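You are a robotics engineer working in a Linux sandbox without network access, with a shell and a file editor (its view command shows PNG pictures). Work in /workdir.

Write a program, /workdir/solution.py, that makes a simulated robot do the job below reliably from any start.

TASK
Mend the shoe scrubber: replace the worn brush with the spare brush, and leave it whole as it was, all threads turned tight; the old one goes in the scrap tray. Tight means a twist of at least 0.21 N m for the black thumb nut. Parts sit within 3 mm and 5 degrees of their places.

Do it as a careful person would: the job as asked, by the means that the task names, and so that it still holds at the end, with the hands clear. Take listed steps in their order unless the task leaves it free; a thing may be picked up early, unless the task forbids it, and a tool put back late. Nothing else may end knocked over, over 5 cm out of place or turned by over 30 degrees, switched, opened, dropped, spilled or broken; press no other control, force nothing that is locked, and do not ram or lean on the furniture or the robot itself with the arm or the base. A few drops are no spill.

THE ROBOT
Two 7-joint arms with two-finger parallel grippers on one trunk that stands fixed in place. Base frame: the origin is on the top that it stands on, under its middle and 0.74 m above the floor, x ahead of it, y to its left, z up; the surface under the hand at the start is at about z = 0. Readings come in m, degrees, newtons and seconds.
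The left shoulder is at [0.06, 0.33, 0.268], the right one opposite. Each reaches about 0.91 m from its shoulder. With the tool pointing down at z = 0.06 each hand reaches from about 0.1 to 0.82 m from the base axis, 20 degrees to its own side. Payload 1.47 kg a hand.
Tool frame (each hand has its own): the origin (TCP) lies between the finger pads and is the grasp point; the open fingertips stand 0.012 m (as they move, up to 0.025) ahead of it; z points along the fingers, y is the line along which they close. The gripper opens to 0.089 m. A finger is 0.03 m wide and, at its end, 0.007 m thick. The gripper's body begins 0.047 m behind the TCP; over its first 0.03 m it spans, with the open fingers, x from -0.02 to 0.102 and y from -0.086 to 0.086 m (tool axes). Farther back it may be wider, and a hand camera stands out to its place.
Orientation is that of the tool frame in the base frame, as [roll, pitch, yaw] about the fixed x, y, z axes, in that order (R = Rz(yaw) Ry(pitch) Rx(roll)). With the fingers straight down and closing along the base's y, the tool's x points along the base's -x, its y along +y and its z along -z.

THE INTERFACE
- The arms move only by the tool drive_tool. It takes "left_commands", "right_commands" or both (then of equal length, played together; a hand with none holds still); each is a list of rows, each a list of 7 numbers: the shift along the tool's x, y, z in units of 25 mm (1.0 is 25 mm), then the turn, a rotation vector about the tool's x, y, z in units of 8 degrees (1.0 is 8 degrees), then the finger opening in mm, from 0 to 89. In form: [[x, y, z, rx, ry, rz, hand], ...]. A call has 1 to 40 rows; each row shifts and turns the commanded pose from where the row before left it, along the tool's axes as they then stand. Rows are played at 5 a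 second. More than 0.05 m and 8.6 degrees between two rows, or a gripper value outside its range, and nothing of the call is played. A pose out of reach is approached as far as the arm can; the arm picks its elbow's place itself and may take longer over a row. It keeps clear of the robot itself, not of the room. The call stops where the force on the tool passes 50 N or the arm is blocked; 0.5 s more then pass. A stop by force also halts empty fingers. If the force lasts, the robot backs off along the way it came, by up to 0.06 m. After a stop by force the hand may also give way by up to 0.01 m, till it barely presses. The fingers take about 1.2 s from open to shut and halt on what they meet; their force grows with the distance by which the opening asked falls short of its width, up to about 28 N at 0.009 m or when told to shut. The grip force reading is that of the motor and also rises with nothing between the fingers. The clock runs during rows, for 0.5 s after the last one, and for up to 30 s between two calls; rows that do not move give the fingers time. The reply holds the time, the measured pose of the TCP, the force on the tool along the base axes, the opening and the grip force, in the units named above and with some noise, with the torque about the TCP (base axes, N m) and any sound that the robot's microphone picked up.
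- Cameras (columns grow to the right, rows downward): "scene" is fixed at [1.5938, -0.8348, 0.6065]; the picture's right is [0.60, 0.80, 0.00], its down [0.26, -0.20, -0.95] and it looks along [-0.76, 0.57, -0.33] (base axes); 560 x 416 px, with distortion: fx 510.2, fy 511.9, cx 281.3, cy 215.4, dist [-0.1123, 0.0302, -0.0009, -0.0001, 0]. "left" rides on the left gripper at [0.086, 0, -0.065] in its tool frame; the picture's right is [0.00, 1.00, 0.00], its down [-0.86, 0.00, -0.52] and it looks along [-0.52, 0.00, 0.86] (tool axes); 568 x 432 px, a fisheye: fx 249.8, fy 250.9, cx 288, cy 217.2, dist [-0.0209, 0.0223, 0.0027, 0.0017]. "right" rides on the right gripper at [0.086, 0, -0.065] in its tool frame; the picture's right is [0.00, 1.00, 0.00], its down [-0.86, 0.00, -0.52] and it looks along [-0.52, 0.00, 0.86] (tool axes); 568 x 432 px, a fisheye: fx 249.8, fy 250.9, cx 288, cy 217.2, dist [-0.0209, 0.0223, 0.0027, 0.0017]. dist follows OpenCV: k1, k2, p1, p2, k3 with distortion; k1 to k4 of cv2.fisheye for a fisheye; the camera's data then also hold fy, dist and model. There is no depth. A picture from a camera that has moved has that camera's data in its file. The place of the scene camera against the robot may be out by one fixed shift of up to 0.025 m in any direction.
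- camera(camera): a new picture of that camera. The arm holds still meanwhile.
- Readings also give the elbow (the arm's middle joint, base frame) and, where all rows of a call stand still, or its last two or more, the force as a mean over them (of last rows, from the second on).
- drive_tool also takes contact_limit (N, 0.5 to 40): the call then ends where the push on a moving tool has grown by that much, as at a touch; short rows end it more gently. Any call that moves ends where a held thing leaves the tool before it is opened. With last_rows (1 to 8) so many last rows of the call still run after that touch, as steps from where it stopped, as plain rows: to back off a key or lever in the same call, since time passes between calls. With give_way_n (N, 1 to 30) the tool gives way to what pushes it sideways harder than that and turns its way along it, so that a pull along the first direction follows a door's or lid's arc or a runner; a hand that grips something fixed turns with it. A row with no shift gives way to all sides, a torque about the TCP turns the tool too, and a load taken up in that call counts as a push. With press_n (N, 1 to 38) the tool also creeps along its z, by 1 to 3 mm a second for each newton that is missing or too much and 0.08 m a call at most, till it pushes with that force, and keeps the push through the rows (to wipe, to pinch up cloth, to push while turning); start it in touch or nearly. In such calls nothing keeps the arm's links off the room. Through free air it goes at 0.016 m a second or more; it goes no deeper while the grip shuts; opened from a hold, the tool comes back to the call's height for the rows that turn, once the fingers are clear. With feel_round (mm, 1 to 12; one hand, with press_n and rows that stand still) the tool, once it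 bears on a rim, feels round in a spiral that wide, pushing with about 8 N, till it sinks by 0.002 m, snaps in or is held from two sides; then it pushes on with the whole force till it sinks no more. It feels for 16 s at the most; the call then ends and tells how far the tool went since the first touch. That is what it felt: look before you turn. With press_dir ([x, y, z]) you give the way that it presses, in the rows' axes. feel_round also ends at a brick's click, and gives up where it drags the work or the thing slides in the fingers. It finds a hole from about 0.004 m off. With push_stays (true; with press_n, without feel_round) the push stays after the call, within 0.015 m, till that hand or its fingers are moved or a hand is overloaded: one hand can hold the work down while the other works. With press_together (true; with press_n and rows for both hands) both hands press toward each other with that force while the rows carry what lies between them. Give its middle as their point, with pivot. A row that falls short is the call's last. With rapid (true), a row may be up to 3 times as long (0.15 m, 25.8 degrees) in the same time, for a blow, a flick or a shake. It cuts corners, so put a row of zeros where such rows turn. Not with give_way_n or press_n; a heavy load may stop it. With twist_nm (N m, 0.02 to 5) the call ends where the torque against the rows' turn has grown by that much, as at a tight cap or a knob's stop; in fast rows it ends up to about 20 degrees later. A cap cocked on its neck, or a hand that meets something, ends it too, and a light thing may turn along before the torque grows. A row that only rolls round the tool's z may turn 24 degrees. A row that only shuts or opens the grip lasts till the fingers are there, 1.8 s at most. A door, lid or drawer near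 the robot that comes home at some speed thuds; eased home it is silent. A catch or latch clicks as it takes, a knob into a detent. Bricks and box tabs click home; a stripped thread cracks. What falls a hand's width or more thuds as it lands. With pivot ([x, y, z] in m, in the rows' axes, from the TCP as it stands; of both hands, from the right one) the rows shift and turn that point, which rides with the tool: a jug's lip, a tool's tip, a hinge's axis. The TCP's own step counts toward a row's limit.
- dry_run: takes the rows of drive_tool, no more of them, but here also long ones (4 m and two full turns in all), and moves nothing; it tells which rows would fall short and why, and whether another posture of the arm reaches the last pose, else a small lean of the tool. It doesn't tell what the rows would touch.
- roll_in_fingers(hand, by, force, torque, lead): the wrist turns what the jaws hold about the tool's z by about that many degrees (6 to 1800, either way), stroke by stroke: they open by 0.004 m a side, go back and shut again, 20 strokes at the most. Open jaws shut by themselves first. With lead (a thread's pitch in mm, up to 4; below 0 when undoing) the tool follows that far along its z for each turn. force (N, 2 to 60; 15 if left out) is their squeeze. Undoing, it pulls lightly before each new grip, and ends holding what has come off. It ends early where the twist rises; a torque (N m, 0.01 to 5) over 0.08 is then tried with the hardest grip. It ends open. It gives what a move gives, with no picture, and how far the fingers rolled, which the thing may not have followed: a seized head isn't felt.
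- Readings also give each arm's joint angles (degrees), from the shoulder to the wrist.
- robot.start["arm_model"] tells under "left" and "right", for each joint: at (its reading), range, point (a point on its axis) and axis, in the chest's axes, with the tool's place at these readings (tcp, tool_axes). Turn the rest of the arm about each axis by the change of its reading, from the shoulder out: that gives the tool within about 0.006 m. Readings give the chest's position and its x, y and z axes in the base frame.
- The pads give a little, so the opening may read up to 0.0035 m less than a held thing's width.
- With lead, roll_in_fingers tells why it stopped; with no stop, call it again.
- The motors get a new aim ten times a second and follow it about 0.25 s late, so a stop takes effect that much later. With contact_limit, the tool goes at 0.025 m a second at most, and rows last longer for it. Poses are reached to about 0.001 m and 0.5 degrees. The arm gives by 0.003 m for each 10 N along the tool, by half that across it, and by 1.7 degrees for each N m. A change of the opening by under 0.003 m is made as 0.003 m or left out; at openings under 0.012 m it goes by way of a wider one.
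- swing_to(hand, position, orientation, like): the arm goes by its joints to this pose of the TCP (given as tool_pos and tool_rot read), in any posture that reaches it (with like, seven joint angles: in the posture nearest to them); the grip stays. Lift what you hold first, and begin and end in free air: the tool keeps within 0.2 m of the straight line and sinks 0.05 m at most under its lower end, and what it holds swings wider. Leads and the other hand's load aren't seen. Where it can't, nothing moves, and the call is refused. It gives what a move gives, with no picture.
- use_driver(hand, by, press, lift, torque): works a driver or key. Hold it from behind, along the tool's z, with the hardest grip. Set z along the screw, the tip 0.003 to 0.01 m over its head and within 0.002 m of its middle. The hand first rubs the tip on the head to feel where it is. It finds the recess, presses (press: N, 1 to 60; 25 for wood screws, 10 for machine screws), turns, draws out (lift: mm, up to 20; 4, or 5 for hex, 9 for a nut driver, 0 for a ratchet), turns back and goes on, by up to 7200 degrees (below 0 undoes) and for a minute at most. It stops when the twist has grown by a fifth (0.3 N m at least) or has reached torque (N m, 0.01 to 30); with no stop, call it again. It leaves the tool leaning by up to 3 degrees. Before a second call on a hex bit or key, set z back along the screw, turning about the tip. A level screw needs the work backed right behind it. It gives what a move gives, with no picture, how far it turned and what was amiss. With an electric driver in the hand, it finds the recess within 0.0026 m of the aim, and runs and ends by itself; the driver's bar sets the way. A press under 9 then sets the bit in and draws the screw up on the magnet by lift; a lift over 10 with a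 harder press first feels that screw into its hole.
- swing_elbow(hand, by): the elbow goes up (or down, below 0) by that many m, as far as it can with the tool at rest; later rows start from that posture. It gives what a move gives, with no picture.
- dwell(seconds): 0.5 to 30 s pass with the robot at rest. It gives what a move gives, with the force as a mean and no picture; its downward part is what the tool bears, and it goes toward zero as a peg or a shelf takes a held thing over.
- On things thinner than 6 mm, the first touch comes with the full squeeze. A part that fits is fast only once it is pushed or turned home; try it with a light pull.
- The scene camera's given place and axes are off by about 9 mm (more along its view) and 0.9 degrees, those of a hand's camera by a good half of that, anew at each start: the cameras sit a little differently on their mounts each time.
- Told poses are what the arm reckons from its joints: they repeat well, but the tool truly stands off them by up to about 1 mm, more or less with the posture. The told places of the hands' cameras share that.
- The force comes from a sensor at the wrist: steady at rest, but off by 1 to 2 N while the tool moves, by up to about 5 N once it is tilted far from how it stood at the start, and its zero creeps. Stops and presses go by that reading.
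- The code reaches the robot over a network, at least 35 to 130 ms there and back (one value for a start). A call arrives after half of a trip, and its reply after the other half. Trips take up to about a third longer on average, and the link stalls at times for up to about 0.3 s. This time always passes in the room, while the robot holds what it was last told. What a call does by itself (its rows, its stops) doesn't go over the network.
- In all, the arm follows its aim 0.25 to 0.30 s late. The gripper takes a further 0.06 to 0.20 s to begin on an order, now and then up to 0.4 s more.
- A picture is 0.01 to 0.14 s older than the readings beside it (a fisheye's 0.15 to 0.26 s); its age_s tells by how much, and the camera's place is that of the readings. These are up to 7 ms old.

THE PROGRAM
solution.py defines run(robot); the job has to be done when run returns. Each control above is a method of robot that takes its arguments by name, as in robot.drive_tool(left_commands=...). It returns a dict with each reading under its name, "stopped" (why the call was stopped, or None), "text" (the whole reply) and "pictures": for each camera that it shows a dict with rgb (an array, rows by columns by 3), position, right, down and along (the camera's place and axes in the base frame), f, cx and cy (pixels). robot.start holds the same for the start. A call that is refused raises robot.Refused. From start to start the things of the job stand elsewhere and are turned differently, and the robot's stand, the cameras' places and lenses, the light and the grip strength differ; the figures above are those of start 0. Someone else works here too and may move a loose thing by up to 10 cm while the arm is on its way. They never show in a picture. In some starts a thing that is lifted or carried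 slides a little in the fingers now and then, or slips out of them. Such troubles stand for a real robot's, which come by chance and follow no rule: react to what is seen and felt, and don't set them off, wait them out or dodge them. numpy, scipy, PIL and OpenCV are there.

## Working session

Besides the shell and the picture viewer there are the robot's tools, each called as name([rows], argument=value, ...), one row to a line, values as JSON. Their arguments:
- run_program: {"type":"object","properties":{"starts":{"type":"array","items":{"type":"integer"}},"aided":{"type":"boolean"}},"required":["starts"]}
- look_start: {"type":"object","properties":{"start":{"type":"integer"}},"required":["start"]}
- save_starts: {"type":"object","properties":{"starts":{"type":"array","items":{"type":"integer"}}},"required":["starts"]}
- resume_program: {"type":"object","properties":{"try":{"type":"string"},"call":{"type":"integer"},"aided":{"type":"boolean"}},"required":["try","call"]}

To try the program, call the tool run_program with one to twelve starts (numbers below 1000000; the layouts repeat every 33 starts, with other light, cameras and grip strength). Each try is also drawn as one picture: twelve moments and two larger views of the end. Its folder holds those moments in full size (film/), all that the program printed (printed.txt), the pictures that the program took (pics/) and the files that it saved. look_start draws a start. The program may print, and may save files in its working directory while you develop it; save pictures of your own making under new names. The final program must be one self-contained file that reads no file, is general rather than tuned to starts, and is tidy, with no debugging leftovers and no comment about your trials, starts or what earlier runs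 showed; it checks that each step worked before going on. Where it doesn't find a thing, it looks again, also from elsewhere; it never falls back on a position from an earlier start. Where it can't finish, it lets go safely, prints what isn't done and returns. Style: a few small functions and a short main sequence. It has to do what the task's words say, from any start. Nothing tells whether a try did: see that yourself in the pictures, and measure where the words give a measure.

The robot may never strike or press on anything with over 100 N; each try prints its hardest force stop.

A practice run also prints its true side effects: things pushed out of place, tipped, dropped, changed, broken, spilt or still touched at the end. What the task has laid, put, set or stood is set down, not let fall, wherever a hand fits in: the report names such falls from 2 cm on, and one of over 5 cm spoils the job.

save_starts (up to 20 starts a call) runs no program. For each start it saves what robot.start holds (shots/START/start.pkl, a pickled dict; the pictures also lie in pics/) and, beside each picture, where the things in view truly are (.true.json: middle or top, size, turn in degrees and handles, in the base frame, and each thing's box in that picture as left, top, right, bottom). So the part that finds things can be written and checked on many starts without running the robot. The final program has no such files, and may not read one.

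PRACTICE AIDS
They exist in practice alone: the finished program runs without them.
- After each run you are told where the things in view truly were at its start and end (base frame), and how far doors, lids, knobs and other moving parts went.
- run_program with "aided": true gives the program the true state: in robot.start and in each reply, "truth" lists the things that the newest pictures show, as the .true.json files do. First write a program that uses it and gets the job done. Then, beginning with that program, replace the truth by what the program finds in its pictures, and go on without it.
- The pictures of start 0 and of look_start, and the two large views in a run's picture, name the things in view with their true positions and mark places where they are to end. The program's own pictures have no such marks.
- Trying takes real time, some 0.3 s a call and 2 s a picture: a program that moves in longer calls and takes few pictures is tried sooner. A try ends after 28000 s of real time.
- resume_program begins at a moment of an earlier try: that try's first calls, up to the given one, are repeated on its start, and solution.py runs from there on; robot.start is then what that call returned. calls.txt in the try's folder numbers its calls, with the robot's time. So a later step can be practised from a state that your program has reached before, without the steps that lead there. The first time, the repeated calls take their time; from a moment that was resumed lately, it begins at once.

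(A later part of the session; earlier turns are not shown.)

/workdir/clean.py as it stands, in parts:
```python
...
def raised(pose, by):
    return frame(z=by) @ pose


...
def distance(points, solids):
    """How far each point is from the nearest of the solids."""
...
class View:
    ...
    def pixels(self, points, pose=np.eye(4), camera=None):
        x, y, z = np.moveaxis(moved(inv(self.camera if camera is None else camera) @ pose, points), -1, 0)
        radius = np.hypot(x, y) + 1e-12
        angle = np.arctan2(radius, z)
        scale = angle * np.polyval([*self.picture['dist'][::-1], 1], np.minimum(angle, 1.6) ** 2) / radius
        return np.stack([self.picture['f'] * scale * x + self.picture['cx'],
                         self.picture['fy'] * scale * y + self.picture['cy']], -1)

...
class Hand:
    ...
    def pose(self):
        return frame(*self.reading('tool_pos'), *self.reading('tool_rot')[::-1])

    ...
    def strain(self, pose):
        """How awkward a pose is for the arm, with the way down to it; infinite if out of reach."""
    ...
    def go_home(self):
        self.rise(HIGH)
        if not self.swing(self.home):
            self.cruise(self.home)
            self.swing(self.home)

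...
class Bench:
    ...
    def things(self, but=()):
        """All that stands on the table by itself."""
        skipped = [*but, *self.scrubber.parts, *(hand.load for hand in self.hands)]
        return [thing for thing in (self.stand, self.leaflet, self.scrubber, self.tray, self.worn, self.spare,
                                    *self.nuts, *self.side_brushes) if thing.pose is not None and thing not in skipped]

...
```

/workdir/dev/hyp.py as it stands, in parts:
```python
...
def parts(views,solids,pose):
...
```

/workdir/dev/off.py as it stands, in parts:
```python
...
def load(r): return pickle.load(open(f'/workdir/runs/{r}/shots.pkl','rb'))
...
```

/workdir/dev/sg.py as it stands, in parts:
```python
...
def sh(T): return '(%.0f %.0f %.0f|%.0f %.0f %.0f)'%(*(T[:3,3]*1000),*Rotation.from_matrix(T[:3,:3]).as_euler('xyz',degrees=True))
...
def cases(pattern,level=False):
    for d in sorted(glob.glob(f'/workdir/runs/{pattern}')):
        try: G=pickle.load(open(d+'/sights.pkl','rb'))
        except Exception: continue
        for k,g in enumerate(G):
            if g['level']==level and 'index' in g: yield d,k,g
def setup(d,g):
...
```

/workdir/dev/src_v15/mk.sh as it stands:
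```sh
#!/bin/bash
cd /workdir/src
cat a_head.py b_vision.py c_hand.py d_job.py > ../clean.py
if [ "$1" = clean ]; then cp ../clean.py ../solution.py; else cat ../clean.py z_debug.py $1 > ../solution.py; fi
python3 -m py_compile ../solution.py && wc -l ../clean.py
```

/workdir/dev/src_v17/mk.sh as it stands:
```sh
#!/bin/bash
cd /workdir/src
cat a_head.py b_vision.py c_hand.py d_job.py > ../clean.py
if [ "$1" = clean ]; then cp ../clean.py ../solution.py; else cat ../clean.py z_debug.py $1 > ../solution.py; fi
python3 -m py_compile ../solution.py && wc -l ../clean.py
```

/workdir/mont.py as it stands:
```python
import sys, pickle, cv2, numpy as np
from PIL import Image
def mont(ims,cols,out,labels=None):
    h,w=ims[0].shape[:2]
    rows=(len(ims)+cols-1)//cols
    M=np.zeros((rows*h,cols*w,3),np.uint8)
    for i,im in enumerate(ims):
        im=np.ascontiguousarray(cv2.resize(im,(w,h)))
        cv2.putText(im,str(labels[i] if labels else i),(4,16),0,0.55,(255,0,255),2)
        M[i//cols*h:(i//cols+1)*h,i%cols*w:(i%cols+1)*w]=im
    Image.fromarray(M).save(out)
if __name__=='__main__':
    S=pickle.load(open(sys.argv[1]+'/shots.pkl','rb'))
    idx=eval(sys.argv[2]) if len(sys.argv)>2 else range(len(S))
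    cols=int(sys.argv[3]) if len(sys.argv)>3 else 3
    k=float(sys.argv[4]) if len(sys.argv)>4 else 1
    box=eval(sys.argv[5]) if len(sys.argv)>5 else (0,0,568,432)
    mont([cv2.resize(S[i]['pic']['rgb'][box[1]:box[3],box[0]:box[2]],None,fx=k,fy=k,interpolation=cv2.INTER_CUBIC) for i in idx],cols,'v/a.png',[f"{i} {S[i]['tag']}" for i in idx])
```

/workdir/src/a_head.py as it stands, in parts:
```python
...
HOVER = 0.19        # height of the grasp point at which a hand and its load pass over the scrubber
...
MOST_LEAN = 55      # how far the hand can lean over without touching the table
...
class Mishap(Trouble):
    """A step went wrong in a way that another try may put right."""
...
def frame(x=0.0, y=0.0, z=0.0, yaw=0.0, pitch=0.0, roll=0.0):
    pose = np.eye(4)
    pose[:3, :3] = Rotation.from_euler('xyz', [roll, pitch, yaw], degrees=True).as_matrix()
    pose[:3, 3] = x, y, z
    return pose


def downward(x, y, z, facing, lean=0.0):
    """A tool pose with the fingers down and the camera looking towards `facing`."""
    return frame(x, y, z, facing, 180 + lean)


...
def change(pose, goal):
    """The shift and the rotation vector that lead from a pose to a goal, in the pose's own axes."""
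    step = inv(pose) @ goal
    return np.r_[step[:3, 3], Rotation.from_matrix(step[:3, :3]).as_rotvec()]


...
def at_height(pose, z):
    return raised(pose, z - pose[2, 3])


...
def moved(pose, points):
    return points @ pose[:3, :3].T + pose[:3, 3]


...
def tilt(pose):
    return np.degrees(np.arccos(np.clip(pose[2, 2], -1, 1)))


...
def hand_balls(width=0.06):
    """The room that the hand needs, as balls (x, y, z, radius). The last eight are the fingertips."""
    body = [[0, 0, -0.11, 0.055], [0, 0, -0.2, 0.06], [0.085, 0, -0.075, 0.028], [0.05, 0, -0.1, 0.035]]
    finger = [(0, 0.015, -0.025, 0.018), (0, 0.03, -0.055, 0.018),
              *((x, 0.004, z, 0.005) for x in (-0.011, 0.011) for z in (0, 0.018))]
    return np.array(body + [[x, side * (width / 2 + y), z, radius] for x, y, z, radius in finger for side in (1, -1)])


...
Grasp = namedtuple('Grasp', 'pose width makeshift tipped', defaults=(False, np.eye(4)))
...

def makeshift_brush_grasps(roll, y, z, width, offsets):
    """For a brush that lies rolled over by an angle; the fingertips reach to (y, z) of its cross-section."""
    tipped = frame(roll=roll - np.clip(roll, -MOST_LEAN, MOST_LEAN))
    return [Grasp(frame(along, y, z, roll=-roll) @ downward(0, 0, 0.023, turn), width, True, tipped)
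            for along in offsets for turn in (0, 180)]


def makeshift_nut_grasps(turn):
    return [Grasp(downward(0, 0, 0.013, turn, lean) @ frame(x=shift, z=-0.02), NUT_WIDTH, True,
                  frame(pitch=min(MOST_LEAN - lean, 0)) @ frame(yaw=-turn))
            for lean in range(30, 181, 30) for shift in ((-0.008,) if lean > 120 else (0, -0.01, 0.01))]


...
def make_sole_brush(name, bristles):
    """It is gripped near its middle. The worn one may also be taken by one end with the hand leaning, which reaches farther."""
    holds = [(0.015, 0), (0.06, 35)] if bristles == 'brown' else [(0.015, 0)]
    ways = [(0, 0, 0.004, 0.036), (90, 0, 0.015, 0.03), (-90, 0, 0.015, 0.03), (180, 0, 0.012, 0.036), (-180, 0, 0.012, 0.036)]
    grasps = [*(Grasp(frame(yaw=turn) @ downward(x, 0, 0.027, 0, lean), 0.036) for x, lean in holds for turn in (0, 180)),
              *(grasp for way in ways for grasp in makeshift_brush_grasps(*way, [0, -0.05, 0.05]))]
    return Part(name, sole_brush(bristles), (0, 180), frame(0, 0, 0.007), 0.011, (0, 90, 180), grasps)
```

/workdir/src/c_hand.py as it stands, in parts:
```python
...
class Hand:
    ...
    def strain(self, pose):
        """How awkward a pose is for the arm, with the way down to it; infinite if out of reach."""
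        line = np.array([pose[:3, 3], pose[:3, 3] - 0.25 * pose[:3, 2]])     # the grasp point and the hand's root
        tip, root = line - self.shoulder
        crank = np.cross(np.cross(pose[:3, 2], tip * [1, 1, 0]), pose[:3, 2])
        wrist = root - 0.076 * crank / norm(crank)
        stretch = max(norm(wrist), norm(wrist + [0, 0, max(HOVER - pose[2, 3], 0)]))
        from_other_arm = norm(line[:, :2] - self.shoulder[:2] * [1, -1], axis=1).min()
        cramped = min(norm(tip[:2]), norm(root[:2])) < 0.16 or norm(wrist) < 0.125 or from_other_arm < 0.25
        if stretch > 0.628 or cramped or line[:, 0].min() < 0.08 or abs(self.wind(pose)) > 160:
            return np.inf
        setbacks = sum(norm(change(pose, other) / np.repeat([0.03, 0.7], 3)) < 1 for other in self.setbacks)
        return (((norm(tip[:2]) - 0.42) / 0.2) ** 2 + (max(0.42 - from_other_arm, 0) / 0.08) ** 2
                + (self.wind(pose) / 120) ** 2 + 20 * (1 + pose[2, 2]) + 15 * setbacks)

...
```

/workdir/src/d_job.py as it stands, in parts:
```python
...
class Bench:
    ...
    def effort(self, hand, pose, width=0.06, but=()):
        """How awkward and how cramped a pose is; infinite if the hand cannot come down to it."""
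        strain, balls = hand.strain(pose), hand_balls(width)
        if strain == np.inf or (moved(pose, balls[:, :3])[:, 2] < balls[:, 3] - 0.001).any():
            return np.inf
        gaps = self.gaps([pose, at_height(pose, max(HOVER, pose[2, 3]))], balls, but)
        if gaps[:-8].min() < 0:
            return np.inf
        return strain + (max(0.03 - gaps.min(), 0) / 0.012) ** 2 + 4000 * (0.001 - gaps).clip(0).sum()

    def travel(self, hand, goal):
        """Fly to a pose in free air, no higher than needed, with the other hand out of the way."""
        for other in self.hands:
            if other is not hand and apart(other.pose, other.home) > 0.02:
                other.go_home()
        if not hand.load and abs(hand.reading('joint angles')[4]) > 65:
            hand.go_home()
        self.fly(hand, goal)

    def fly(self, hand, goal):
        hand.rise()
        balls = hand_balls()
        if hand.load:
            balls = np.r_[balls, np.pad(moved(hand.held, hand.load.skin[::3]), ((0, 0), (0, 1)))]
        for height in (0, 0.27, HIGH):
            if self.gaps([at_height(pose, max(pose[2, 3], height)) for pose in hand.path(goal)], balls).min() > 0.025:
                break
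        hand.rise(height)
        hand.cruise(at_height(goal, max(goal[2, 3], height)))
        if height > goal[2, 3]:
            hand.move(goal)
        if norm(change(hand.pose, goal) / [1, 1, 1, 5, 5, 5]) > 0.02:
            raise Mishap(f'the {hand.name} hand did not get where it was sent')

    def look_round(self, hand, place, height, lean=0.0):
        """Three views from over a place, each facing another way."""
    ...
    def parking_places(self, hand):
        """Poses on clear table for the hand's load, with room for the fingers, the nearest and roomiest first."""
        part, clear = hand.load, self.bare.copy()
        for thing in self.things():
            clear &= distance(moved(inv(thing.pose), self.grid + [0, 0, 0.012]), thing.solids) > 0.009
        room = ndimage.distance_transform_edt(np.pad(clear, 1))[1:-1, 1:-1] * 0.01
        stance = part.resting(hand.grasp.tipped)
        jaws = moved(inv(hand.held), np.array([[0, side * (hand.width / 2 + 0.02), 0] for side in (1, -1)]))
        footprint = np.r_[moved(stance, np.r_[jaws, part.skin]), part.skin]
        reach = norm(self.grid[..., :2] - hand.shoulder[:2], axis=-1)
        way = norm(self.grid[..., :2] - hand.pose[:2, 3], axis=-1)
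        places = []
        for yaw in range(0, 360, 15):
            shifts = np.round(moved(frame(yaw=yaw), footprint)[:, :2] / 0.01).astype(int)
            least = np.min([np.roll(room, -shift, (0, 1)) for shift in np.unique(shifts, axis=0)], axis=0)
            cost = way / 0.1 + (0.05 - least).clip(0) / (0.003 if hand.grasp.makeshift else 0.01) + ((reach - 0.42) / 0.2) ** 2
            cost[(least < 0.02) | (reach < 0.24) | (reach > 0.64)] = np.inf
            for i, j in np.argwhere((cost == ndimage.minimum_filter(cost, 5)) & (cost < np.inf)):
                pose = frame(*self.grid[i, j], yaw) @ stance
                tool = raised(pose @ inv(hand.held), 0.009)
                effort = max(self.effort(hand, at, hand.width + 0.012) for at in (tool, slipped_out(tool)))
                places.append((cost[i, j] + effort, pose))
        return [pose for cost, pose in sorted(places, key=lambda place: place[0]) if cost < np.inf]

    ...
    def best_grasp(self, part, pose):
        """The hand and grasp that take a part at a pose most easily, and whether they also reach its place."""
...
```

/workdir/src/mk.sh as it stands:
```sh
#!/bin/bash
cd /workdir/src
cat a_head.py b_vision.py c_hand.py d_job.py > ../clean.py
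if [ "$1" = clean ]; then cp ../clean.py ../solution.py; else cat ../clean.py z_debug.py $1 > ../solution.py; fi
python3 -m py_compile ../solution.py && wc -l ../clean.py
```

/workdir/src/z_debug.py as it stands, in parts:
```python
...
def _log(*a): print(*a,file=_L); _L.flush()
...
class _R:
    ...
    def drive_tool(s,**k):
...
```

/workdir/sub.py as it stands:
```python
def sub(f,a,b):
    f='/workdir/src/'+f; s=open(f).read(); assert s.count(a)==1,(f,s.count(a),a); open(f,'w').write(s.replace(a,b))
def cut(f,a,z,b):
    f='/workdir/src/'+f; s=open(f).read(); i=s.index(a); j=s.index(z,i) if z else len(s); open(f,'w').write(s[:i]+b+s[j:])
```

```bash
cd /workdir; for r in 14 16; do grep -B12 "no hand can get" runs/023_start$r/log.txt | grep -E "sight (thumb|side)|!!" | cut -c1-190; done; grep -B2 "did not get where" runs/023_start15/log.txt | grep -v "^--" | head -12 | cut -c1-330; ./ev 023_start13 "DROP spare" 60 120 | sed -n '4,48p' | grep -v "^!!"
```

```text
   sight thumb nut True (172.5 -222.2 18.8|179.6 2.6 -179.6) [([0.173, 0.131, 0.093], -70.0, 0), ([0.173, -0.221, 0.011], 178.0, 180)]
   sight thumb nut True (172.9 -222.3 19.7|-177.5 -0.1 -19.1) [([0.173, 0.131, 0.093], -70.0, 0), ([0.173, -0.221, 0.011], 178.0, 180)]
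!! approach Trouble('no hand can get at the thumb nut')
   sight side brush True (481.5 -45.1 13.5|-95.2 -0.2 81.3) [([0.18, 0.114, 0.052], 110.0, 0), ([0.449, -0.04, 0.031], -8.0, 95)]
!! approach Trouble('no hand can get at the side brush')
   sight thumb nut True (474.9 448.1 4.7|45.7 6.4 -84.7) [([0.468, 0.446, 0.013], -18.0, 47), ([0.191, -0.006, 0.094], -107.0, 0)]
   sight thumb nut True (475.2 448.3 5.1|47.2 -3.8 -72.2) [([0.468, 0.446, 0.013], -18.0, 47), ([0.191, -0.006, 0.094], -107.0, 0)]
!! approach Trouble('no hand can get at the thumb nut')
   sight side brush True (263.5 192.0 64.4|65.8 15.0 75.0) [([0.297, 0.181, 0.061], 130.0, 71), ([0.197, 0.012, 0.052], -107.0, 0)]
   sight side brush True (263.6 192.6 65.9|66.9 15.0 75.2) [([0.297, 0.181, 0.061], 130.0, 71), ([0.197, 0.012, 0.052], -107.0, 0)]
!! approach Trouble('no hand can get at the side brush')
  #388 t721 l rise<let_go<set_down n6 [542.8, 671.2, 190.8] [127.1, 0.2, 14.9] F [-0.3, 0.5, 0.3] Tz 0.03 w 0.0687 q [-44, 56, -19, 50, 55, 113, -40] 
  #389 t723 l cruise<fly<look_round n9 [544.9, 660.3, 191.7] [135.3, 0.2, 0.0] F [-0.4, 0.6, 0.0] Tz 0.05 w 0.0687 q [-45, 68, -17, 23, 47, 123, -41] left hand out of reach, approached as far as the arm can: row 2 (row 2: the arm is stretched; short by 0.006 m and 10.0 degrees)
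!! park Mishap('the left hand did not get where it was sent')
  #442 t816 l rise<let_go<set_down n6 [546.0, 668.2, 190.6] [126.6, -0.3, 14.9] F [-0.2, 0.7, 0.5] Tz 0.01 w 0.0687 q [-61, 55, 19, 53, 30, 103, -32] 
  #443 t817 l cruise<fly<look_round n9 [547.3, 657.5, 192.0] [135.4, -0.3, -0.9] F [-0.3, 0.4, 0.5] Tz 0.03 w 0.0687 q [-50, 71, 20, 18, 16, 121, -35] left hand out of reach, approached as far as the arm can: row 2 (row 2: the arm is stretched; short by 0.005 m and 9.0 degrees)
!! park Mishap('the left hand did not get where it was sent')
  #497 t955 l rise<let_go<set_down n6 [541.8, 667.4, 191.0] [125.3, 0.1, 15.0] F [-0.1, 0.2, 0.2] Tz 0.0 w 0.0687 q [-59, 55, 15, 53, 33, 104, -33] 
  #498 t956 l cruise<fly<look_round n9 [544.2, 656.6, 192.4] [134.5, 0.2, -0.8] F [0.1, 0.4, 0.5] Tz 0.01 w 0.0687 q [-54, 67, 27, 28, 12, 117, -34] left hand out of reach, approached as far as the arm can: row 2 (row 2: the arm is stretched; short by 0.005 m and 9.0 degrees)
!! park Mishap('the left hand did not get where it was sent')
  #552 t1051 l rise<let_go<set_down n6 [542.4, 669.1, 189.7] [125.7, 0.0, 15.4] F [0.1, 0.2, 0.2] Tz -0.03 w 0.0687 q [-55, 54, 5, 53, 39, 106, -36] 
  #553 t1052 l cruise<fly<look_round n9 [544.5, 658.1, 190.8] [134.8, 0.1, -0.8] F [0.2, 0.5, 0.1] Tz -0.03 w 0.0687 q [-49, 68, 7, 23, 27, 120, -38] left hand out of reach, approached as far as the arm can: row 2 (row 2: the arm is stretched; short by 0.005 m and 9.0 degrees)
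!! park Mishap('the left hand did not get where it was sent')
   sight True (380 203 0|0 0 -28) [([0.38, 0.203, 0.016], -28.0, 0)]
   grasp left (-15 0 27|180 0 -0) regular
DROP spare (336 169 189|156 0 -28) on scrubber at (177 -48 0|0 0 -62)
   sight False (344 152 0|0 0 0) [([0.367, 0.217, 0.018], -20.0, 96)]
   sight False (344 152 0|0 0 0) [([0.367, 0.217, 0.018], -20.0, 96)]
   sight False (344 152 0|0 0 0) [([0.367, 0.217, 0.018], -20.0, 96)]
   sight False (344 152 0|0 0 0) [([0.367, 0.217, 0.018], -20.0, 96)]
   sight False (344 152 0|0 0 0) [([0.367, 0.217, 0.018], -20.0, 96)]
   sight False (344 152 0|0 0 0) [([0.367, 0.217, 0.018], -20.0, 96)]
   sight True (361 205 12|-68 -0 -19) [([0.367, 0.217, 0.018], -20.0, 96)]
   sight True (361 203 18|-92 -0 -20) [([0.367, 0.217, 0.018], -20.0, 96)]
   sight True (361 202 19|97 0 159) [([0.367, 0.217, 0.018], -20.0, 96)]
   grasp left (0 23 15|-90 0 180) tipped (0 0 0|35 0 0)
   sight True (440 517 0|0 0 -178) [([0.441, 0.517, 0.016], 1.0, 0)]
RECOVERED
   sight True (439 517 0|0 0 -178) [([0.441, 0.517, 0.016], 1.0, 0)]
   grasp left (15 0 27|180 0 180) regular
DROP spare (372 388 190|159 0 1) on scrubber at (398 16 0|0 0 -62)
   sight True (362 420 13|-14 -5 62) [([0.359, 0.421, 0.028], 62.0, 18)]
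   sight True (362 420 12|-15 -5 62) [([0.359, 0.421, 0.028], 62.0, 18)]
   grasp left (-15 0 27|180 0 -0) regular
   sight True (459 520 0|0 0 -0) [([0.46, 0.52, 0.016], 0.0, 0)]
RECOVERED
   grasp left (0 0 28|-180 0 -120) regular
DROP nut (294 129 189|-169 17 96) on scrubber at (124 -15 0|0 0 -63)
   sight True (334 296 11|84 -11 132) [([0.341, 0.302, 0.015], 127.0, 90), ([0.172, -0.079, 0.094], -117.0, 0)]
   sight True (333 296 13|88 -0 127) [([0.341, 0.302, 0.015], 127.0, 90), ([0.172, -0.079, 0.094], -117.0, 0)]
   sight True (333 296 13|88 -1 127) [([0.341, 0.302, 0.015], 127.0, 90), ([0.172, -0.079, 0.094], -117.0, 0)]
   grasp left (0 12 31|-180 -60 -90) tipped (0 0 0|5 0 -90)
   sight True (333 296 12|88 -1 127) [([0.341, 0.302, 0.015], 127.0, 90), ([0.172, -0.079, 0.094], -117.0, 0)]
   sight True (333 296 12|88 -2 127) [([0.341, 0.302, 0.015], 127.0, 90), ([0.172, -0.079, 0.094], -117.0, 0)]
   grasp left (0 20 13|90 -90 0) tipped (0 0 0|35 0 -90)
   sight True (380 180 5|46 -0 43) [([0.385, 0.175, 0.013], 102.0, 47), ([0.172, -0.079, 0.094], -117.0, 0)]
   sight True (380 179 4|44 -12 57) [([0.385, 0.175, 0.013], 102.0, 47), ([0.172, -0.079, 0.094], -117.0, 0)]
   grasp left (0 1 35|-180 -30 -120) tipped (0 0 0|0 0 -60)
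   sight True (399 171 -0|0 -0 90) [([0.4, 0.171, 0.011], 137.0, 0), ([0.172, -0.079, 0.094], -117.0, 0)]
RECOVERED
   sight True (399 170 0|0 0 90) [([0.4, 0.171, 0.011], 137.0, 0), ([0.172, -0.079, 0.094], -117.0, 0)]
   grasp left (0 0 28|-180 0 -120) regular
DROP nut (383 164 190|-178 2 -29) on scrubber at (205 -77 0|0 0 -63)
   sight True (218 239 18|178 -0 5) [([0.219, 0.239, 0.011], 21.0, 180), ([0.172, -0.079, 0.094], -117.0, 0)]
   sight True (217 238 18|178 3 -174) [([0.219, 0.239, 0.011], 21.0, 180), ([0.172, -0.079, 0.094], -117.0, 0)]
   sight True (216 238 18|-178 -4 -5) [([0.219, 0.239, 0.011], 21.0, 180), ([0.172, -0.079, 0.094], -117.0, 0)]
   grasp left (3 0 -8|0 -30 0) tipped (0 0 0|180 -85 180)
```

```bash
cd /workdir/src; PYTHONPATH=.. python3 - <<'EOF'
from sub import *
sub('a_head.py',"frame(0, 0, 0.007), 0.011, (0, 90, 180), grasps)","frame(0, 0, 0.007), 0.011, (0, 96, -96, 180), grasps)")
sub('d_job.py','''        self.fly(hand, goal)

    def fly(self, hand, goal):
''','''        if not self.fly(hand, goal):
            hand.go_home()
            if not self.fly(hand, goal):
                raise Mishap(f'the {hand.name} hand did not get where it was sent')

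    def fly(self, hand, goal):
''')
sub('d_job.py','''        if norm(change(hand.pose, goal) / [1, 1, 1, 5, 5, 5]) > 0.02:
            raise Mishap(f'the {hand.name} hand did not get where it was sent')

    def look_round''','''        return norm(change(hand.pose, goal) / [1, 1, 1, 5, 5, 5]) < 0.02

    def look_round''')
EOF
cd ../dev; cat > why.py <<'EOF'
from sg import *
from collections import Counter
def why(b,t):
    out=[]
    for hand,g in product(b.hands,t.grasps):
        if not g.makeshift: continue
        p=t.pose@g.pose
        if tilt(p)<=128: continue
        B=hand_balls(g.width+0.019); low=(moved(p,B[:,:3])[:,2]-B[:,3]).min()
        gaps=b.gaps([p,at_height(p,HOVER)],B,[t])
        if hand.strain(p)<np.inf: out.append((round(min(low+.001,gaps[:-8].min())*1000),hand.name[0],'lean %.0f low %.0f gap %.0f ball %d'%(180-tilt(p),low*1000,gaps[:-8].min()*1000,gaps[:-8].argmin())))
    return sorted(out,reverse=True)[:4]
if __name__=='__main__':
  for run in sys.argv[1:]:
    last={}
    for d,k,g in cases(run): last[g['name']]=(d,k,g)
    for d,k,g in last.values():
        b,t,views=setup(d,g)
        for h in b.hands: h.calibrated=True
        h,gr,ok=b.best_grasp(t,t.pose)
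        if h is None: print(run,k,t.name,sh(t.pose),why(b,t))
EOF
python3 why.py 023_start14 023_start16 021_start12 2>/dev/null
```

```text
023_start14 15 thumb nut (173 -222 20|-177 -0 -19) []
023_start14 33 side brush (481 -45 14|-95 -0 81) [(-14, 'r', 'lean 0 low 23 gap -14 ball 5'), (-14, 'r', 'lean 0 low 23 gap -14 ball 4'), (-14, 'l', 'lean 0 low 23 gap -14 ball 5'), (-14, 'l', 'lean 0 low 23 gap -14 ball 4')]
023_start16 23 thumb nut (475 448 5|47 -4 -72) [(-1, 'l', 'lean 31 low -2 gap 32 ball 4'), (-1, 'l', 'lean 27 low -2 gap 28 ball 2'), (-3, 'l', 'lean 27 low -4 gap 21 ball 4'), (-4, 'l', 'lean 31 low -5 gap 39 ball 4')]
```

```bash
cd /workdir/src; PYTHONPATH=.. python3 - <<'EOF'
from sub import *
cut('d_job.py','''        strain, balls = hand.strain(pose), hand_balls(width)''','''    def travel(''','''        strain, balls = hand.strain(pose), hand_balls(width)
        heights = moved(pose, balls[:, :3])[:, 2] - balls[:, 3]
        if strain == np.inf or heights.min() < -0.005:
            return np.inf
        gaps = self.gaps([pose, at_height(pose, max(HOVER, pose[2, 3]))], balls, but)
        if gaps[:-8].min() < 0:
            return np.inf
        return strain + (max(0.03 - gaps.min(), 0) / 0.012) ** 2 + 4000 * (0.001 - np.r_[gaps, heights]).clip(0).sum()

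''')
sub('d_job.py',"tool = raised(pose @ inv(hand.held), 0.009)","tool = raised(pose @ inv(hand.held), 0.004)")
sub('c_hand.py',"cramped = min(norm(tip[:2]), norm(root[:2])) < 0.16 or","cramped = norm(tip[:2]) < 0.11 or norm(root[:2]) < 0.16 or")
EOF
cat ../dev/t6.py | head -50
```

```text
import pickle,time,sys
exec(open('/workdir/clean.py').read())
TR=pickle.load(open('/workdir/dev/TR.pkl','rb'))
class RB: pass
def setup(st):
    r=RB(); r.start=pickle.load(open(f'/workdir/shots/{st}/start.pkl','rb')); b=Bench(r); T=TR[st]
    def P(n,z=0): c,y,_=T[n][0]; return frame(c[0],c[1],z,y)
    b.scrubber.pose=P('shoe scrubber base'); b.tray.pose=P('scrap'); b.leaflet.pose=P('shoe scrubber leaflet'); b.spare.pose=P('spare brush',0.008)
    b.bare=(b.grid[...,0]>0.08)&(b.grid[...,1]>-0.38)&(b.grid[...,1]<(0.42 if st in(0,8) else 0.7))&(b.grid[...,0]<0.75)
    if 'brush rest' in T: b.bare&=distance(moved(inv(P('brush rest')),b.grid),[box(None,.1,.035,(-1,1))])>0
    for h in b.hands: h.calibrated=apart(frame(*h.vantage(b.scrubber.pose, HOVER)), b.scrubber.pose) < 0.11
    return b
def hold(b,h,p,g):
    tool=b.pose_of(p)@g.pose
    h.readings=dict(h.readings); h.readings[h.name+'_tool_pos']=tool[:3,3]; h.readings[h.name+'_tool_rot']=Rotation.from_matrix(tool[:3,:3]).as_euler('xyz',degrees=True); h.readings[h.name+'_gripper_width']=g.width
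    return tool
def parkit(b,h,p):
    pl=b.parking_places(h)
    k=next((k for k,q in enumerate(pl[:80]) if b.best_grasp(p,frame(*q[:2,3],0,np.degrees(np.arctan2(q[1,0],q[0,0]))))[2]),None)
    if k is None: return 'NOPARK%d'%len(pl)
    p.pose=pl[k]; return '>%d(%.2f,%.2f)'%(k,*pl[k][:2,3])
if __name__=='__main__':
  for st in eval(sys.argv[1]):
    b=setup(st); t0=time.time(); out=[]
    for p in b.nuts+b.side_brushes+[b.worn,b.spare]:
        h,g,ok=b.best_grasp(p,b.pose_of(p))
        if h is None: out.append('NONE'); continue
        tool=hold(b,h,p,g); s='%s%.1f%s'%(h.name[0],b.effort(h,tool,g.width+.019,but=[b.holder(p)]),'' if g.makeshift==False else '!')
        if p.threaded: s+=str(np.round(stroke_range(b,h)).astype(int)) if np.ptp(stroke_range(b,h))<280 else ''
        if p in b.scrubber.parts: b.scrubber.parts.remove(p)
        h.load,h.held,h.grasp=p,inv(g.pose),g
        s+=parkit(b,h,p) if p not in (b.worn,b.spare) or not ok else '>%.1f'%b.best_place(h,p,g)[0]
        h.load=None; out.append(s)
    print(st,'%.0fs'%(time.time()-t0),' '.join(out),flush=True)
```

```bash
cd /workdir/src; ./mk.sh p11.py; cd ../dev; cat > mc.py <<'EOF'
from t6 import *
from collections import Counter
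import warnings; warnings.simplefilter('ignore')
rng=np.random.default_rng(1); N=Counter(); F=Counter(); W=[]
for st in range(33):
    b=setup(st); b.spare.pose=None
    for p,k in ((b.nuts[0],'nut'),(b.side_brushes[0],'side'),(b.worn,'sole')):
        b.scrubber.parts.remove(p)
        n=0
        while n<int(sys.argv[1]):
            si=rng.integers(len(p.stances)); xy=b.scrubber.pose[:2,3]+[.06,0]+rng.normal(0,[.13,.2])
            pose=frame(*xy,0,rng.uniform(0,360))@p.stances[si]
            if k=='nut': pose=pose@frame(yaw=rng.uniform(0,360))
            p.pose=pose
            if xy[0]<.04 or xy[0]>b.leaflet.pose[0,3]+.05 or xy[1]<-.4 or b.gaps([pose],np.pad(p.skin,((0,0),(0,1))),but=[p]).min()<=0.0005: continue
            n+=1; key=k,round(tilt(pose)); N[key]+=1
            h,g,ok=b.best_grasp(p,pose)
            if h is None:
                F[key]+=1; near=min(b.things([p]),key=lambda t:distance(moved(inv(t.pose)@pose,p.skin),t.solids).min()); W.append((k,near.name))
        p.pose=None
print({k:'%d/%d'%(F[k],N[k]) for k in sorted(N)},sum(F.values())/sum(N.values())); print(Counter(W))
EOF
time python3 mc.py 12
```

```text
1287 ../clean.py
{('nut', 0): '6/105', ('nut', 47): '7/106', ('nut', 90): '11/97', ('nut', 180): '4/88', ('side', 0): '3/69', ('side', 64): '3/69', ('side', 90): '14/91', ('side', 95): '18/81', ('side', 173): '9/86', ('sole', 0): '3/91', ('sole', 96): '31/199', ('sole', 180): '17/106'} 0.10606060606060606
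Counter({('sole', 'robot'): 30, ('side', 'robot'): 29, ('side', 'scrubber'): 16, ('sole', 'scrubber'): 15, ('nut', 'robot'): 14, ('nut', 'scrubber'): 10, ('nut', 'leaflet'): 4, ('sole', 'scrap tray'): 3, ('sole', 'leaflet'): 3, ('side', 'leaflet'): 2})
real	0m39.667s
user	0m38.896s
sys	0m0.428s
```

```bash
cd /workdir/src; cp -r . ../dev/src_v23; PYTHONPATH=.. python3 - <<'EOF'
from sub import *
cut('a_head.py','''def makeshift_brush_grasps(''','''def makeshift_nut_grasps''','''def makeshift_brush_grasps(roll, y, z, width, offsets):
    """For a brush that lies rolled over by an angle; the fingertips reach to (y, z) of its cross-section."""
    tipped = frame(roll=roll - np.clip(roll, -MOST_LEAN, MOST_LEAN))
    return [Grasp(frame(along, y, z + 0, roll=-roll) @ downward(0, 0, 0.00017 * abs(lean), turn, lean) @ frame(z=-0.023), width, True, tipped)
            for along in offsets for turn in (0, 180) for lean in (0, -30, 30)]


'''.replace('z + 0','z'))
EOF
./mk.sh p11.py; cd ../dev; python3 mc.py 12
```

```text
1287 ../clean.py
{('nut', 0): '6/105', ('nut', 47): '7/106', ('nut', 90): '11/97', ('nut', 180): '4/88', ('side', 0): '0/69', ('side', 64): '1/69', ('side', 90): '6/91', ('side', 95): '5/81', ('side', 173): '3/86', ('sole', 0): '3/91', ('sole', 96): '3/199', ('sole', 180): '4/106'} 0.04461279461279461
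Counter({('nut', 'robot'): 14, ('side', 'robot'): 10, ('nut', 'scrubber'): 10, ('side', 'scrubber'): 4, ('nut', 'leaflet'): 4, ('sole', 'robot'): 4, ('sole', 'leaflet'): 3, ('sole', 'scrubber'): 2, ('sole', 'scrap tray'): 1, ('side', 'leaflet'): 1})
```

```bash
cd /workdir/src; PYTHONPATH=.. python3 - <<'EOF'
from sub import *
cut('a_head.py','''    return [Grasp(frame(along, y, z, roll=-roll)''','''def makeshift_nut_grasps''','''    holds = [downward(along, 0, 0.005 * (lean != 0), turn, lean) @ frame(z=-0.023)
             for along, turn, lean in product(offsets, (0, 180), (0, -30, 30))]
    return [Grasp(frame(0, y, z, roll=-roll) @ hold, width, True, tipped) for hold in holds]


''')
EOF
cat p10.py
```

```text
# forced drops
_D=dict(rng=None,left=0,when=None,lift=None,count={},maxper=1,tilt=70,prob=0.6,stop=True)
def _dropper(s,h,k):
    b=_B[0]; hand=[x for x in b.hands if x.name==h][0]; D=_D
    if D['rng'] is None: D['rng']=np.random.default_rng(int(abs(hash(s.start['pictures']['left']['rgb'].sum()))))
    rng=D['rng']
    if not hand.load or not hand.grasp.regular: return
    names=[]; f=sys._getframe(1)
    while f: names.append(f.f_code.co_name); f=f.f_back
    if 'withdraw' in names: return
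    if D['lift'] is not hand.gripped:
        D['lift']=hand.gripped; n=D['count'].get(id(hand.load),0)
        D['when']=('rise' if rng.random()<.3 else 'fly') if n<D['maxper'] and rng.random()<D['prob'] else None
    rows=k[h+'_commands']
    if D['when'] and D['when'] in names[:5] and len(rows)>3:
        D['count'][id(hand.load)]=D['count'].get(id(hand.load),0)+1
        cut=int(len(rows)*(rng.uniform(.6,1) if D['when']=='rise' else rng.uniform(.3,1))); w=rows[0][6]
        extra=[]
        if D['when']=='fly':
            ang=rng.uniform(0,D['tilt']); ax=rng.uniform(0,6.28) if hand.load.threaded else rng.choice([0,np.pi])+rng.normal()*.15
            n=int(ang/8)+1; extra=[[0,0,0,np.cos(ax)*ang/8/n,np.sin(ax)*ang/8/n,0,w]]*n
        D['when']=None
        s.r.drive_tool(**{h+'_commands':(rows[:max(cut,1)]+extra)[:40]})
        s.r.drive_tool(**{h+'_commands':[[0,0,0,0,0,0,min(w+40,89)]]*4})
        o=s.r.drive_tool(**{h+'_commands':[[0,0,0,0,0,0,w]]*8+[[0,0,0,-r[3],-r[4],0,w] for r in extra]}); s.n+=3
        o['stopped']='the held thing left the tool'; _log('DROP',hand.load.name,'tilt',len(extra)*8)
        return o
_hook[0]=_dropper
_put_on=put_on
def put_on(bench,part):
    if _D['stop'] and part is not bench.spare: raise Trouble('probe ends')
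    return _put_on(bench,part)
```

```bash
cd /workdir/src; cat > p13.py <<'EOF'

# forced drops in the whole job
_D=dict(rng=None,at=None,lift=None,count={},prob=0.45)
def _dropper(s,h,k):
    b=_B[0]; hand=[x for x in b.hands if x.name==h][0]; D=_D
    if D['rng'] is None: D['rng']=np.random.default_rng(int(s.start['pictures']['left']['rgb'].sum()))
    rng=D['rng']
    if not hand.load or hand.grasp.makeshift: return
    names=[]; f=sys._getframe(1)
    while f: names.append(f.f_code.co_name); f=f.f_back
    if 'withdraw' in names: return
    if D['lift'] is not hand.gripped:
        D['lift']=hand.gripped; n=D['count'].get(id(hand.load),0)
        D['at']=s.t+rng.uniform(3,7) if n<1 and rng.random()<D['prob'] else None
    rows=k[h+'_commands']
    if D['at'] and s.t+len(rows)*.2+.8>D['at'] and 'contact_limit' not in k:
        D['count'][id(hand.load)]=1
        cut=int(np.clip((D['at']-s.t)/.2,0,len(rows)-1)); w=rows[0][6]; D['at']=None
        R=rows[:cut]+[r[:6]+[min(w+26,89)] for r in rows[cut:cut+3]]+[[0,0,0,0,0,0,min(w+26,89)]]*3
        s.r.drive_tool(**{**k,h+'_commands':R[:40]})
        o=s.r.drive_tool(**{h+'_commands':[[0,0,0,0,0,0,w]]*4}); s.n+=2
        o['stopped']='the held thing left the tool'; _log('DROP',hand.load.name,names[3:7]); print('DROP',hand.load.name)
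        return o
_hook[0]=_dropper
EOF
./mk.sh p13.py; cd ../dev; python3 t6.py "range(33)" | grep -c -E "NONE|NOPARK|!"
```

```text
1288 ../clean.py
0
```

run_program(starts=[17,18,19,20], aided=true)

```text
start 17: the program ran to its end; ended at 1518 s after 717 calls; force stops 0; side effects: ss worn was dropped, not set down; ss right was dropped, not set down; ss new was dropped, not set down; picture: runs/024_start17/film.png
truly, at the start (base frame, m): shoe scrubber base middle [0.23, 0.011, 0.048], turned -125.0 degrees; spare brush middle [0.401, 0.385, 0.027], turned -117.0 degrees; yellow sole brush middle [0.169, 0.054, 0.023], turned -125.0 degrees; yellow sole brush middle [0.29, -0.031, 0.023], turned -125.0 degrees; green side brush middle [0.281, 0.084, 0.052], turned 55.0 degrees; green side brush middle [0.179, -0.062, 0.052], turned -125.0 degrees; black thumb nut middle [0.292, 0.099, 0.093], turned -125.0 degrees; black thumb nut middle [0.168, -0.077, 0.094], turned -125.0 degrees; worn brush middle [0.23, 0.011, 0.023], turned -125.0 degrees; scrap top [0.366, -0.328, 0.004], turned -83.0 degrees; brush rest middle [0.388, 0.301, 0.008], turned -100.0 degrees; shoe scrubber leaflet middle [0.618, 0.006, 0.133], turned -92.0 degrees; scrap tray middle [0.366, -0.328, 0.018], turned -83.0 degrees
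truly, at the end (base frame, m): shoe scrubber base middle [0.229, 0.012, 0.048], turned -125.0 degrees; spare brush middle [0.228, 0.011, 0.023], turned 56.0 degrees; yellow sole brush middle [0.168, 0.054, 0.023], turned -125.0 degrees; yellow sole brush middle [0.29, -0.03, 0.023], turned -125.0 degrees; green side brush middle [0.28, 0.084, 0.052], turned 56.0 degrees; green side brush middle [0.179, -0.062, 0.052], turned -124.0 degrees; black thumb nut middle [0.29, 0.101, 0.093], turned 97.0 degrees; black thumb nut middle [0.168, -0.077, 0.093], turned -56.0 degrees; worn brush middle [0.375, -0.311, 0.02], turned 98.0 degrees; scrap top [0.36, -0.331, 0.004], turned -82.0 degrees
DROP side brush
Trying again: the side brush slipped out of the fingers.
DROP worn brush
Trying again: the worn brush slipped out of the fingers.
DROP spare brush
Trying again: the spare brush slipped out of the fingers.
Trying again: the side brush has been moved.
Trying again: the side brush has been moved.
DROP side brush
Trying again: the side brush slipped out of the fingers.
DROP thumb nut
Trying again: the thumb nut slipped out of the fingers.
The scrubber is mended.

start 18: the program ran to its end; ended at 1164 s after 587 calls; force stops 0; side effects: none; picture: runs/024_start18/film.png
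truly, at the start (base frame, m): shoe scrubber base middle [0.249, 0.087, 0.048], turned -93.0 degrees; spare brush middle [0.41, 0.346, 0.029], turned -15.0 degrees; yellow sole brush middle [0.175, 0.091, 0.023], turned -93.0 degrees; yellow sole brush middle [0.323, 0.083, 0.023], turned -93.0 degrees; green side brush middle [0.253, 0.176, 0.052], turned 87.0 degrees; green side brush middle [0.244, -0.002, 0.052], turned -93.0 degrees; black thumb nut middle [0.254, 0.195, 0.093], turned -93.0 degrees; black thumb nut middle [0.243, -0.021, 0.094], turned -93.0 degrees; worn brush middle [0.249, 0.087, 0.023], turned -93.0 degrees; scrap top [0.4, -0.202, 0.004], turned -62.0 degrees; brush rest middle [0.375, 0.35, 0.008], turned -51.0 degrees; scrap tray middle [0.4, -0.202, 0.018], turned -62.0 degrees; shoe scrubber leaflet middle [0.634, 0.054, 0.133], turned -89.0 degrees
truly, at the end (base frame, m): shoe scrubber base middle [0.248, 0.087, 0.048], turned -93.0 degrees; spare brush middle [0.249, 0.087, 0.023], turned -93.0 degrees; yellow sole brush middle [0.175, 0.091, 0.023], turned -93.0 degrees; yellow sole brush middle [0.322, 0.084, 0.023], turned -93.0 degrees; green side brush middle [0.253, 0.176, 0.052], turned 87.0 degrees; green side brush middle [0.244, -0.002, 0.052], turned -93.0 degrees; black thumb nut middle [0.254, 0.195, 0.093], turned -101.0 degrees; black thumb nut middle [0.243, -0.021, 0.093], turned -48.0 degrees; worn brush middle [0.406, -0.179, 0.02], turned -62.0 degrees; scrap top [0.4, -0.202, 0.004], turned -62.0 degrees
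DROP thumb nut
Trying again: the thumb nut slipped out of the fingers.
solution.py:1332: UserWarning: Gimbal lock detected. Setting third angle to zero since it is not possible to uniquely determine all angles.
  if after: after(r,*a,**k)
DROP thumb nut
Trying again: the thumb nut slipped out of the fingers.
DROP side brush
Trying again: the side brush slipped out of the fingers.
The scrubber is mended.

start 19: the program ran to its end; ended at 547 s after 223 calls; force stops 0; side effects: none; picture: runs/024_start19/film.png
truly, at the start (base frame, m): shoe scrubber base middle [0.197, 0.093, 0.048], turned -98.0 degrees; spare brush middle [0.411, 0.22, 0.027], turned 80.0 degrees; yellow sole brush middle [0.124, 0.104, 0.023], turned -98.0 degrees; yellow sole brush middle [0.27, 0.083, 0.023], turned -98.0 degrees; green side brush middle [0.209, 0.181, 0.052], turned 82.0 degrees; green side brush middle [0.184, 0.005, 0.052], turned -98.0 degrees; black thumb nut middle [0.212, 0.2, 0.093], turned -98.0 degrees; black thumb nut middle [0.181, -0.014, 0.094], turned -98.0 degrees; worn brush middle [0.197, 0.093, 0.023], turned -98.0 degrees; scrap top [0.429, -0.344, 0.004], turned -93.0 degrees; brush rest middle [0.394, 0.307, 0.008], turned -82.0 degrees; shoe scrubber leaflet middle [0.605, 0.042, 0.133], turned -91.0 degrees; scrap tray middle [0.429, -0.344, 0.018], turned -93.0 degrees
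truly, at the end (base frame, m): shoe scrubber base middle [0.197, 0.093, 0.048], turned -98.0 degrees; spare brush middle [0.411, 0.22, 0.027], turned 80.0 degrees; yellow sole brush middle [0.124, 0.104, 0.023], turned -98.0 degrees; yellow sole brush middle [0.27, 0.083, 0.023], turned -98.0 degrees; green side brush middle [0.209, 0.181, 0.052], turned 82.0 degrees; green side brush middle [0.184, 0.005, 0.052], turned -98.0 degrees; black thumb nut middle [0.369, 0.04, 0.011], turned -2.0 degrees; black thumb nut middle [0.25, -0.024, 0.036], turned 157.0 degrees; worn brush middle [0.197, 0.093, 0.023], turned -98.0 degrees; scrap top [0.429, -0.344, 0.004], turned -93.0 degrees
DROP thumb nut
Trying again: the thumb nut slipped out of the fingers.
Trying again: the fingers did not get round the thumb nut.
Stopped: the thumb nut cannot be found. Not done: taking off a thumb nut, taking off a side brush, taking off a side brush, putting the worn brush in the scrap tray, fitting the spare brush, putting back a side brush, putting back a side brush, putting back a thumb nut, putting back a thumb nut.

start 20: the program ran to its end; ended at 1236 s after 555 calls; force stops 0; side effects: none; picture: runs/024_start20/film.png
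truly, at the start (base frame, m): shoe scrubber base middle [0.185, 0.033, 0.048], turned -89.0 degrees; spare brush middle [0.394, 0.404, 0.023], turned -126.0 degrees; yellow sole brush middle [0.111, 0.031, 0.023], turned -89.0 degrees; yellow sole brush middle [0.259, 0.034, 0.023], turned -89.0 degrees; green side brush middle [0.183, 0.122, 0.052], turned 91.0 degrees; green side brush middle [0.187, -0.056, 0.052], turned -89.0 degrees; black thumb nut middle [0.183, 0.141, 0.093], turned -89.0 degrees; black thumb nut middle [0.187, -0.075, 0.094], turned -89.0 degrees; worn brush middle [0.185, 0.033, 0.023], turned -89.0 degrees; scrap top [0.387, -0.308, 0.004], turned -72.0 degrees; shoe scrubber leaflet middle [0.619, -0.013, 0.133], turned -88.0 degrees; scrap tray middle [0.387, -0.308, 0.018], turned -72.0 degrees; brush rest middle [0.429, 0.345, 0.008], turned -106.0 degrees
truly, at the end (base frame, m): shoe scrubber base middle [0.185, 0.032, 0.048], turned -89.0 degrees; spare brush middle [0.185, 0.032, 0.023], turned 91.0 degrees; yellow sole brush middle [0.111, 0.031, 0.023], turned -89.0 degrees; yellow sole brush middle [0.258, 0.034, 0.023], turned -89.0 degrees; green side brush middle [0.183, 0.122, 0.052], turned 91.0 degrees; green side brush middle [0.187, -0.056, 0.052], turned -88.0 degrees; black thumb nut middle [0.182, 0.14, 0.093], turned -52.0 degrees; black thumb nut middle [0.187, -0.076, 0.093], turned -37.0 degrees; worn brush middle [0.386, -0.308, 0.02], turned 108.0 degrees; scrap top [0.387, -0.308, 0.004], turned -72.0 degrees
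DROP thumb nut
Trying again: the thumb nut slipped out of the fingers.
DROP side brush
Trying again: the side brush slipped out of the fingers.
Trying again: the worn brush slipped out of the fingers.
DROP thumb nut
Trying again: the thumb nut slipped out of the fingers.
The scrubber is mended.
```

```bash
cd /workdir; ./ev 024_start19 "DROP" 14 200; ./lg 024_start19 "grasp thumb nut .* tipped" 9 190; cd dev; python3 - <<'EOF' 2>/dev/null
from sg import *
C=list(cases('024_start19')); ims=[]
for d,k,g in (C[0],C[-8]):
    b,t,views=setup(d,g); print(k,g['truth'])
    c=np.array([.25,-.024,.036])
    for v in views:
        p=v.pixels(c[None])[0].astype(int); p=np.clip(p,[95,72],[568-95,432-72]); ims.append(cv2.resize(v.picture['rgb'][p[1]-72:p[1]+72,p[0]-95:p[0]+95],None,fx=2.5,fy=2.5,interpolation=cv2.INTER_CUBIC))
mont(ims,3,'/workdir/v/a.png')
EOF
```

```text
DROP ['cruise', 'fly', 'travel', 'set_down']
!! set_down  slipped out of the fingers')
   sight True (249 -25 43|-175 1 -8) [([0.369, 0.04, 0.011], -2.0, 0), ([0.25, -0.024, 0.036], 157.0, 180)]
   grasp right (0 3 -8|0 -30 90) tipped (0 0 0|95 -0 -90)
!! take fingers did not get round the thumb nut')
   sight False (250 -24 43|-175 1 -11) [([0.369, 0.04, 0.011], -2.0, 0), ([0.25, -0.024, 0.036], 157.0, 180)]
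   sight True (250 -24 45|177 -1 152) [([0.369, 0.04, 0.011], -2.0, 0), ([0.25, -0.024, 0.036], 157.0, 180)]
   sight False (250 -24 45|177 -1 152) [([0.369, 0.04, 0.011], -2.0, 0), ([0.25, -0.024, 0.036], 157.0, 180)]
   sight False (250 -24 45|177 -1 152) [([0.369, 0.04, 0.011], -2.0, 0), ([0.25, -0.024, 0.036], 157.0, 180)]
   sight False (250 -24 45|177 -1 152) [([0.369, 0.04, 0.011], -2.0, 0), ([0.25, -0.024, 0.036], 157.0, 180)]
   sight False (250 -24 45|177 -1 152) [([0.369, 0.04, 0.011], -2.0, 0), ([0.25, -0.024, 0.036], 157.0, 180)]
   sight True (263 -24 34|95 -0 24) [([0.369, 0.04, 0.011], -2.0, 0), ([0.25, -0.024, 0.036], 157.0, 180)]
   sight False (263 -24 34|95 -0 24) [([0.369, 0.04, 0.011], -2.0, 0), ([0.25, -0.024, 0.036], 157.0, 180)]
   sight False (263 -24 34|95 -0 24) [([0.369, 0.04, 0.011], -2.0, 0), ([0.25, -0.024, 0.036], 157.0, 180)]
   grasp thumb nut right (0.0 3.1 -8.3|0.0 -30.0 90.0) tipped (0.0 0.0 0.0|95.0 -0.0 -90.0)
  #145 t328 r take<take_off n2 [251.3, -29.5, 96.9] [178.6, 34.7, -102.3] F [0.1, 0.4, -0.3] Tz 0.0 w 0.0496 
  #146 t329 r creep<take<take_off n10 [250.9, -28.7, 92.7] [178.4, 34.7, -102.3] F [-0.9, -1.0, 1.7] Tz 0.03 w 0.05 TOUCH
  #147 t330 r take<take_off n2 [251.0, -28.9, 94.7] [178.6, 34.7, -102.3] F [-0.3, 0.4, -0.1] Tz -0.03 w 0.0496 
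  #148 t331 r grip<take<take_off n1 [250.9, -28.8, 94.6] [178.5, 34.7, -102.3] F [-0.2, 0.5, -0.2] Tz -0.03 w 0.0496 
  #149 t333 r take<take_off n4 [251.6, -29.1, 139.5] [178.7, 34.7, -102.4] F [-0.3, 0.6, -0.1] Tz -0.04 w 0.0496 
!! take Mishap('the fingers did not get round the thumb nut')
>> take_off ['thumb nut']
>> take ['thumb nut']
3 [([0.369, 0.04, 0.011], -2.0, 0), ([0.25, -0.024, 0.036], 157.0, 180)]
6 [([0.369, 0.04, 0.011], -2.0, 0), ([0.25, -0.024, 0.036], 157.0, 180)]
```

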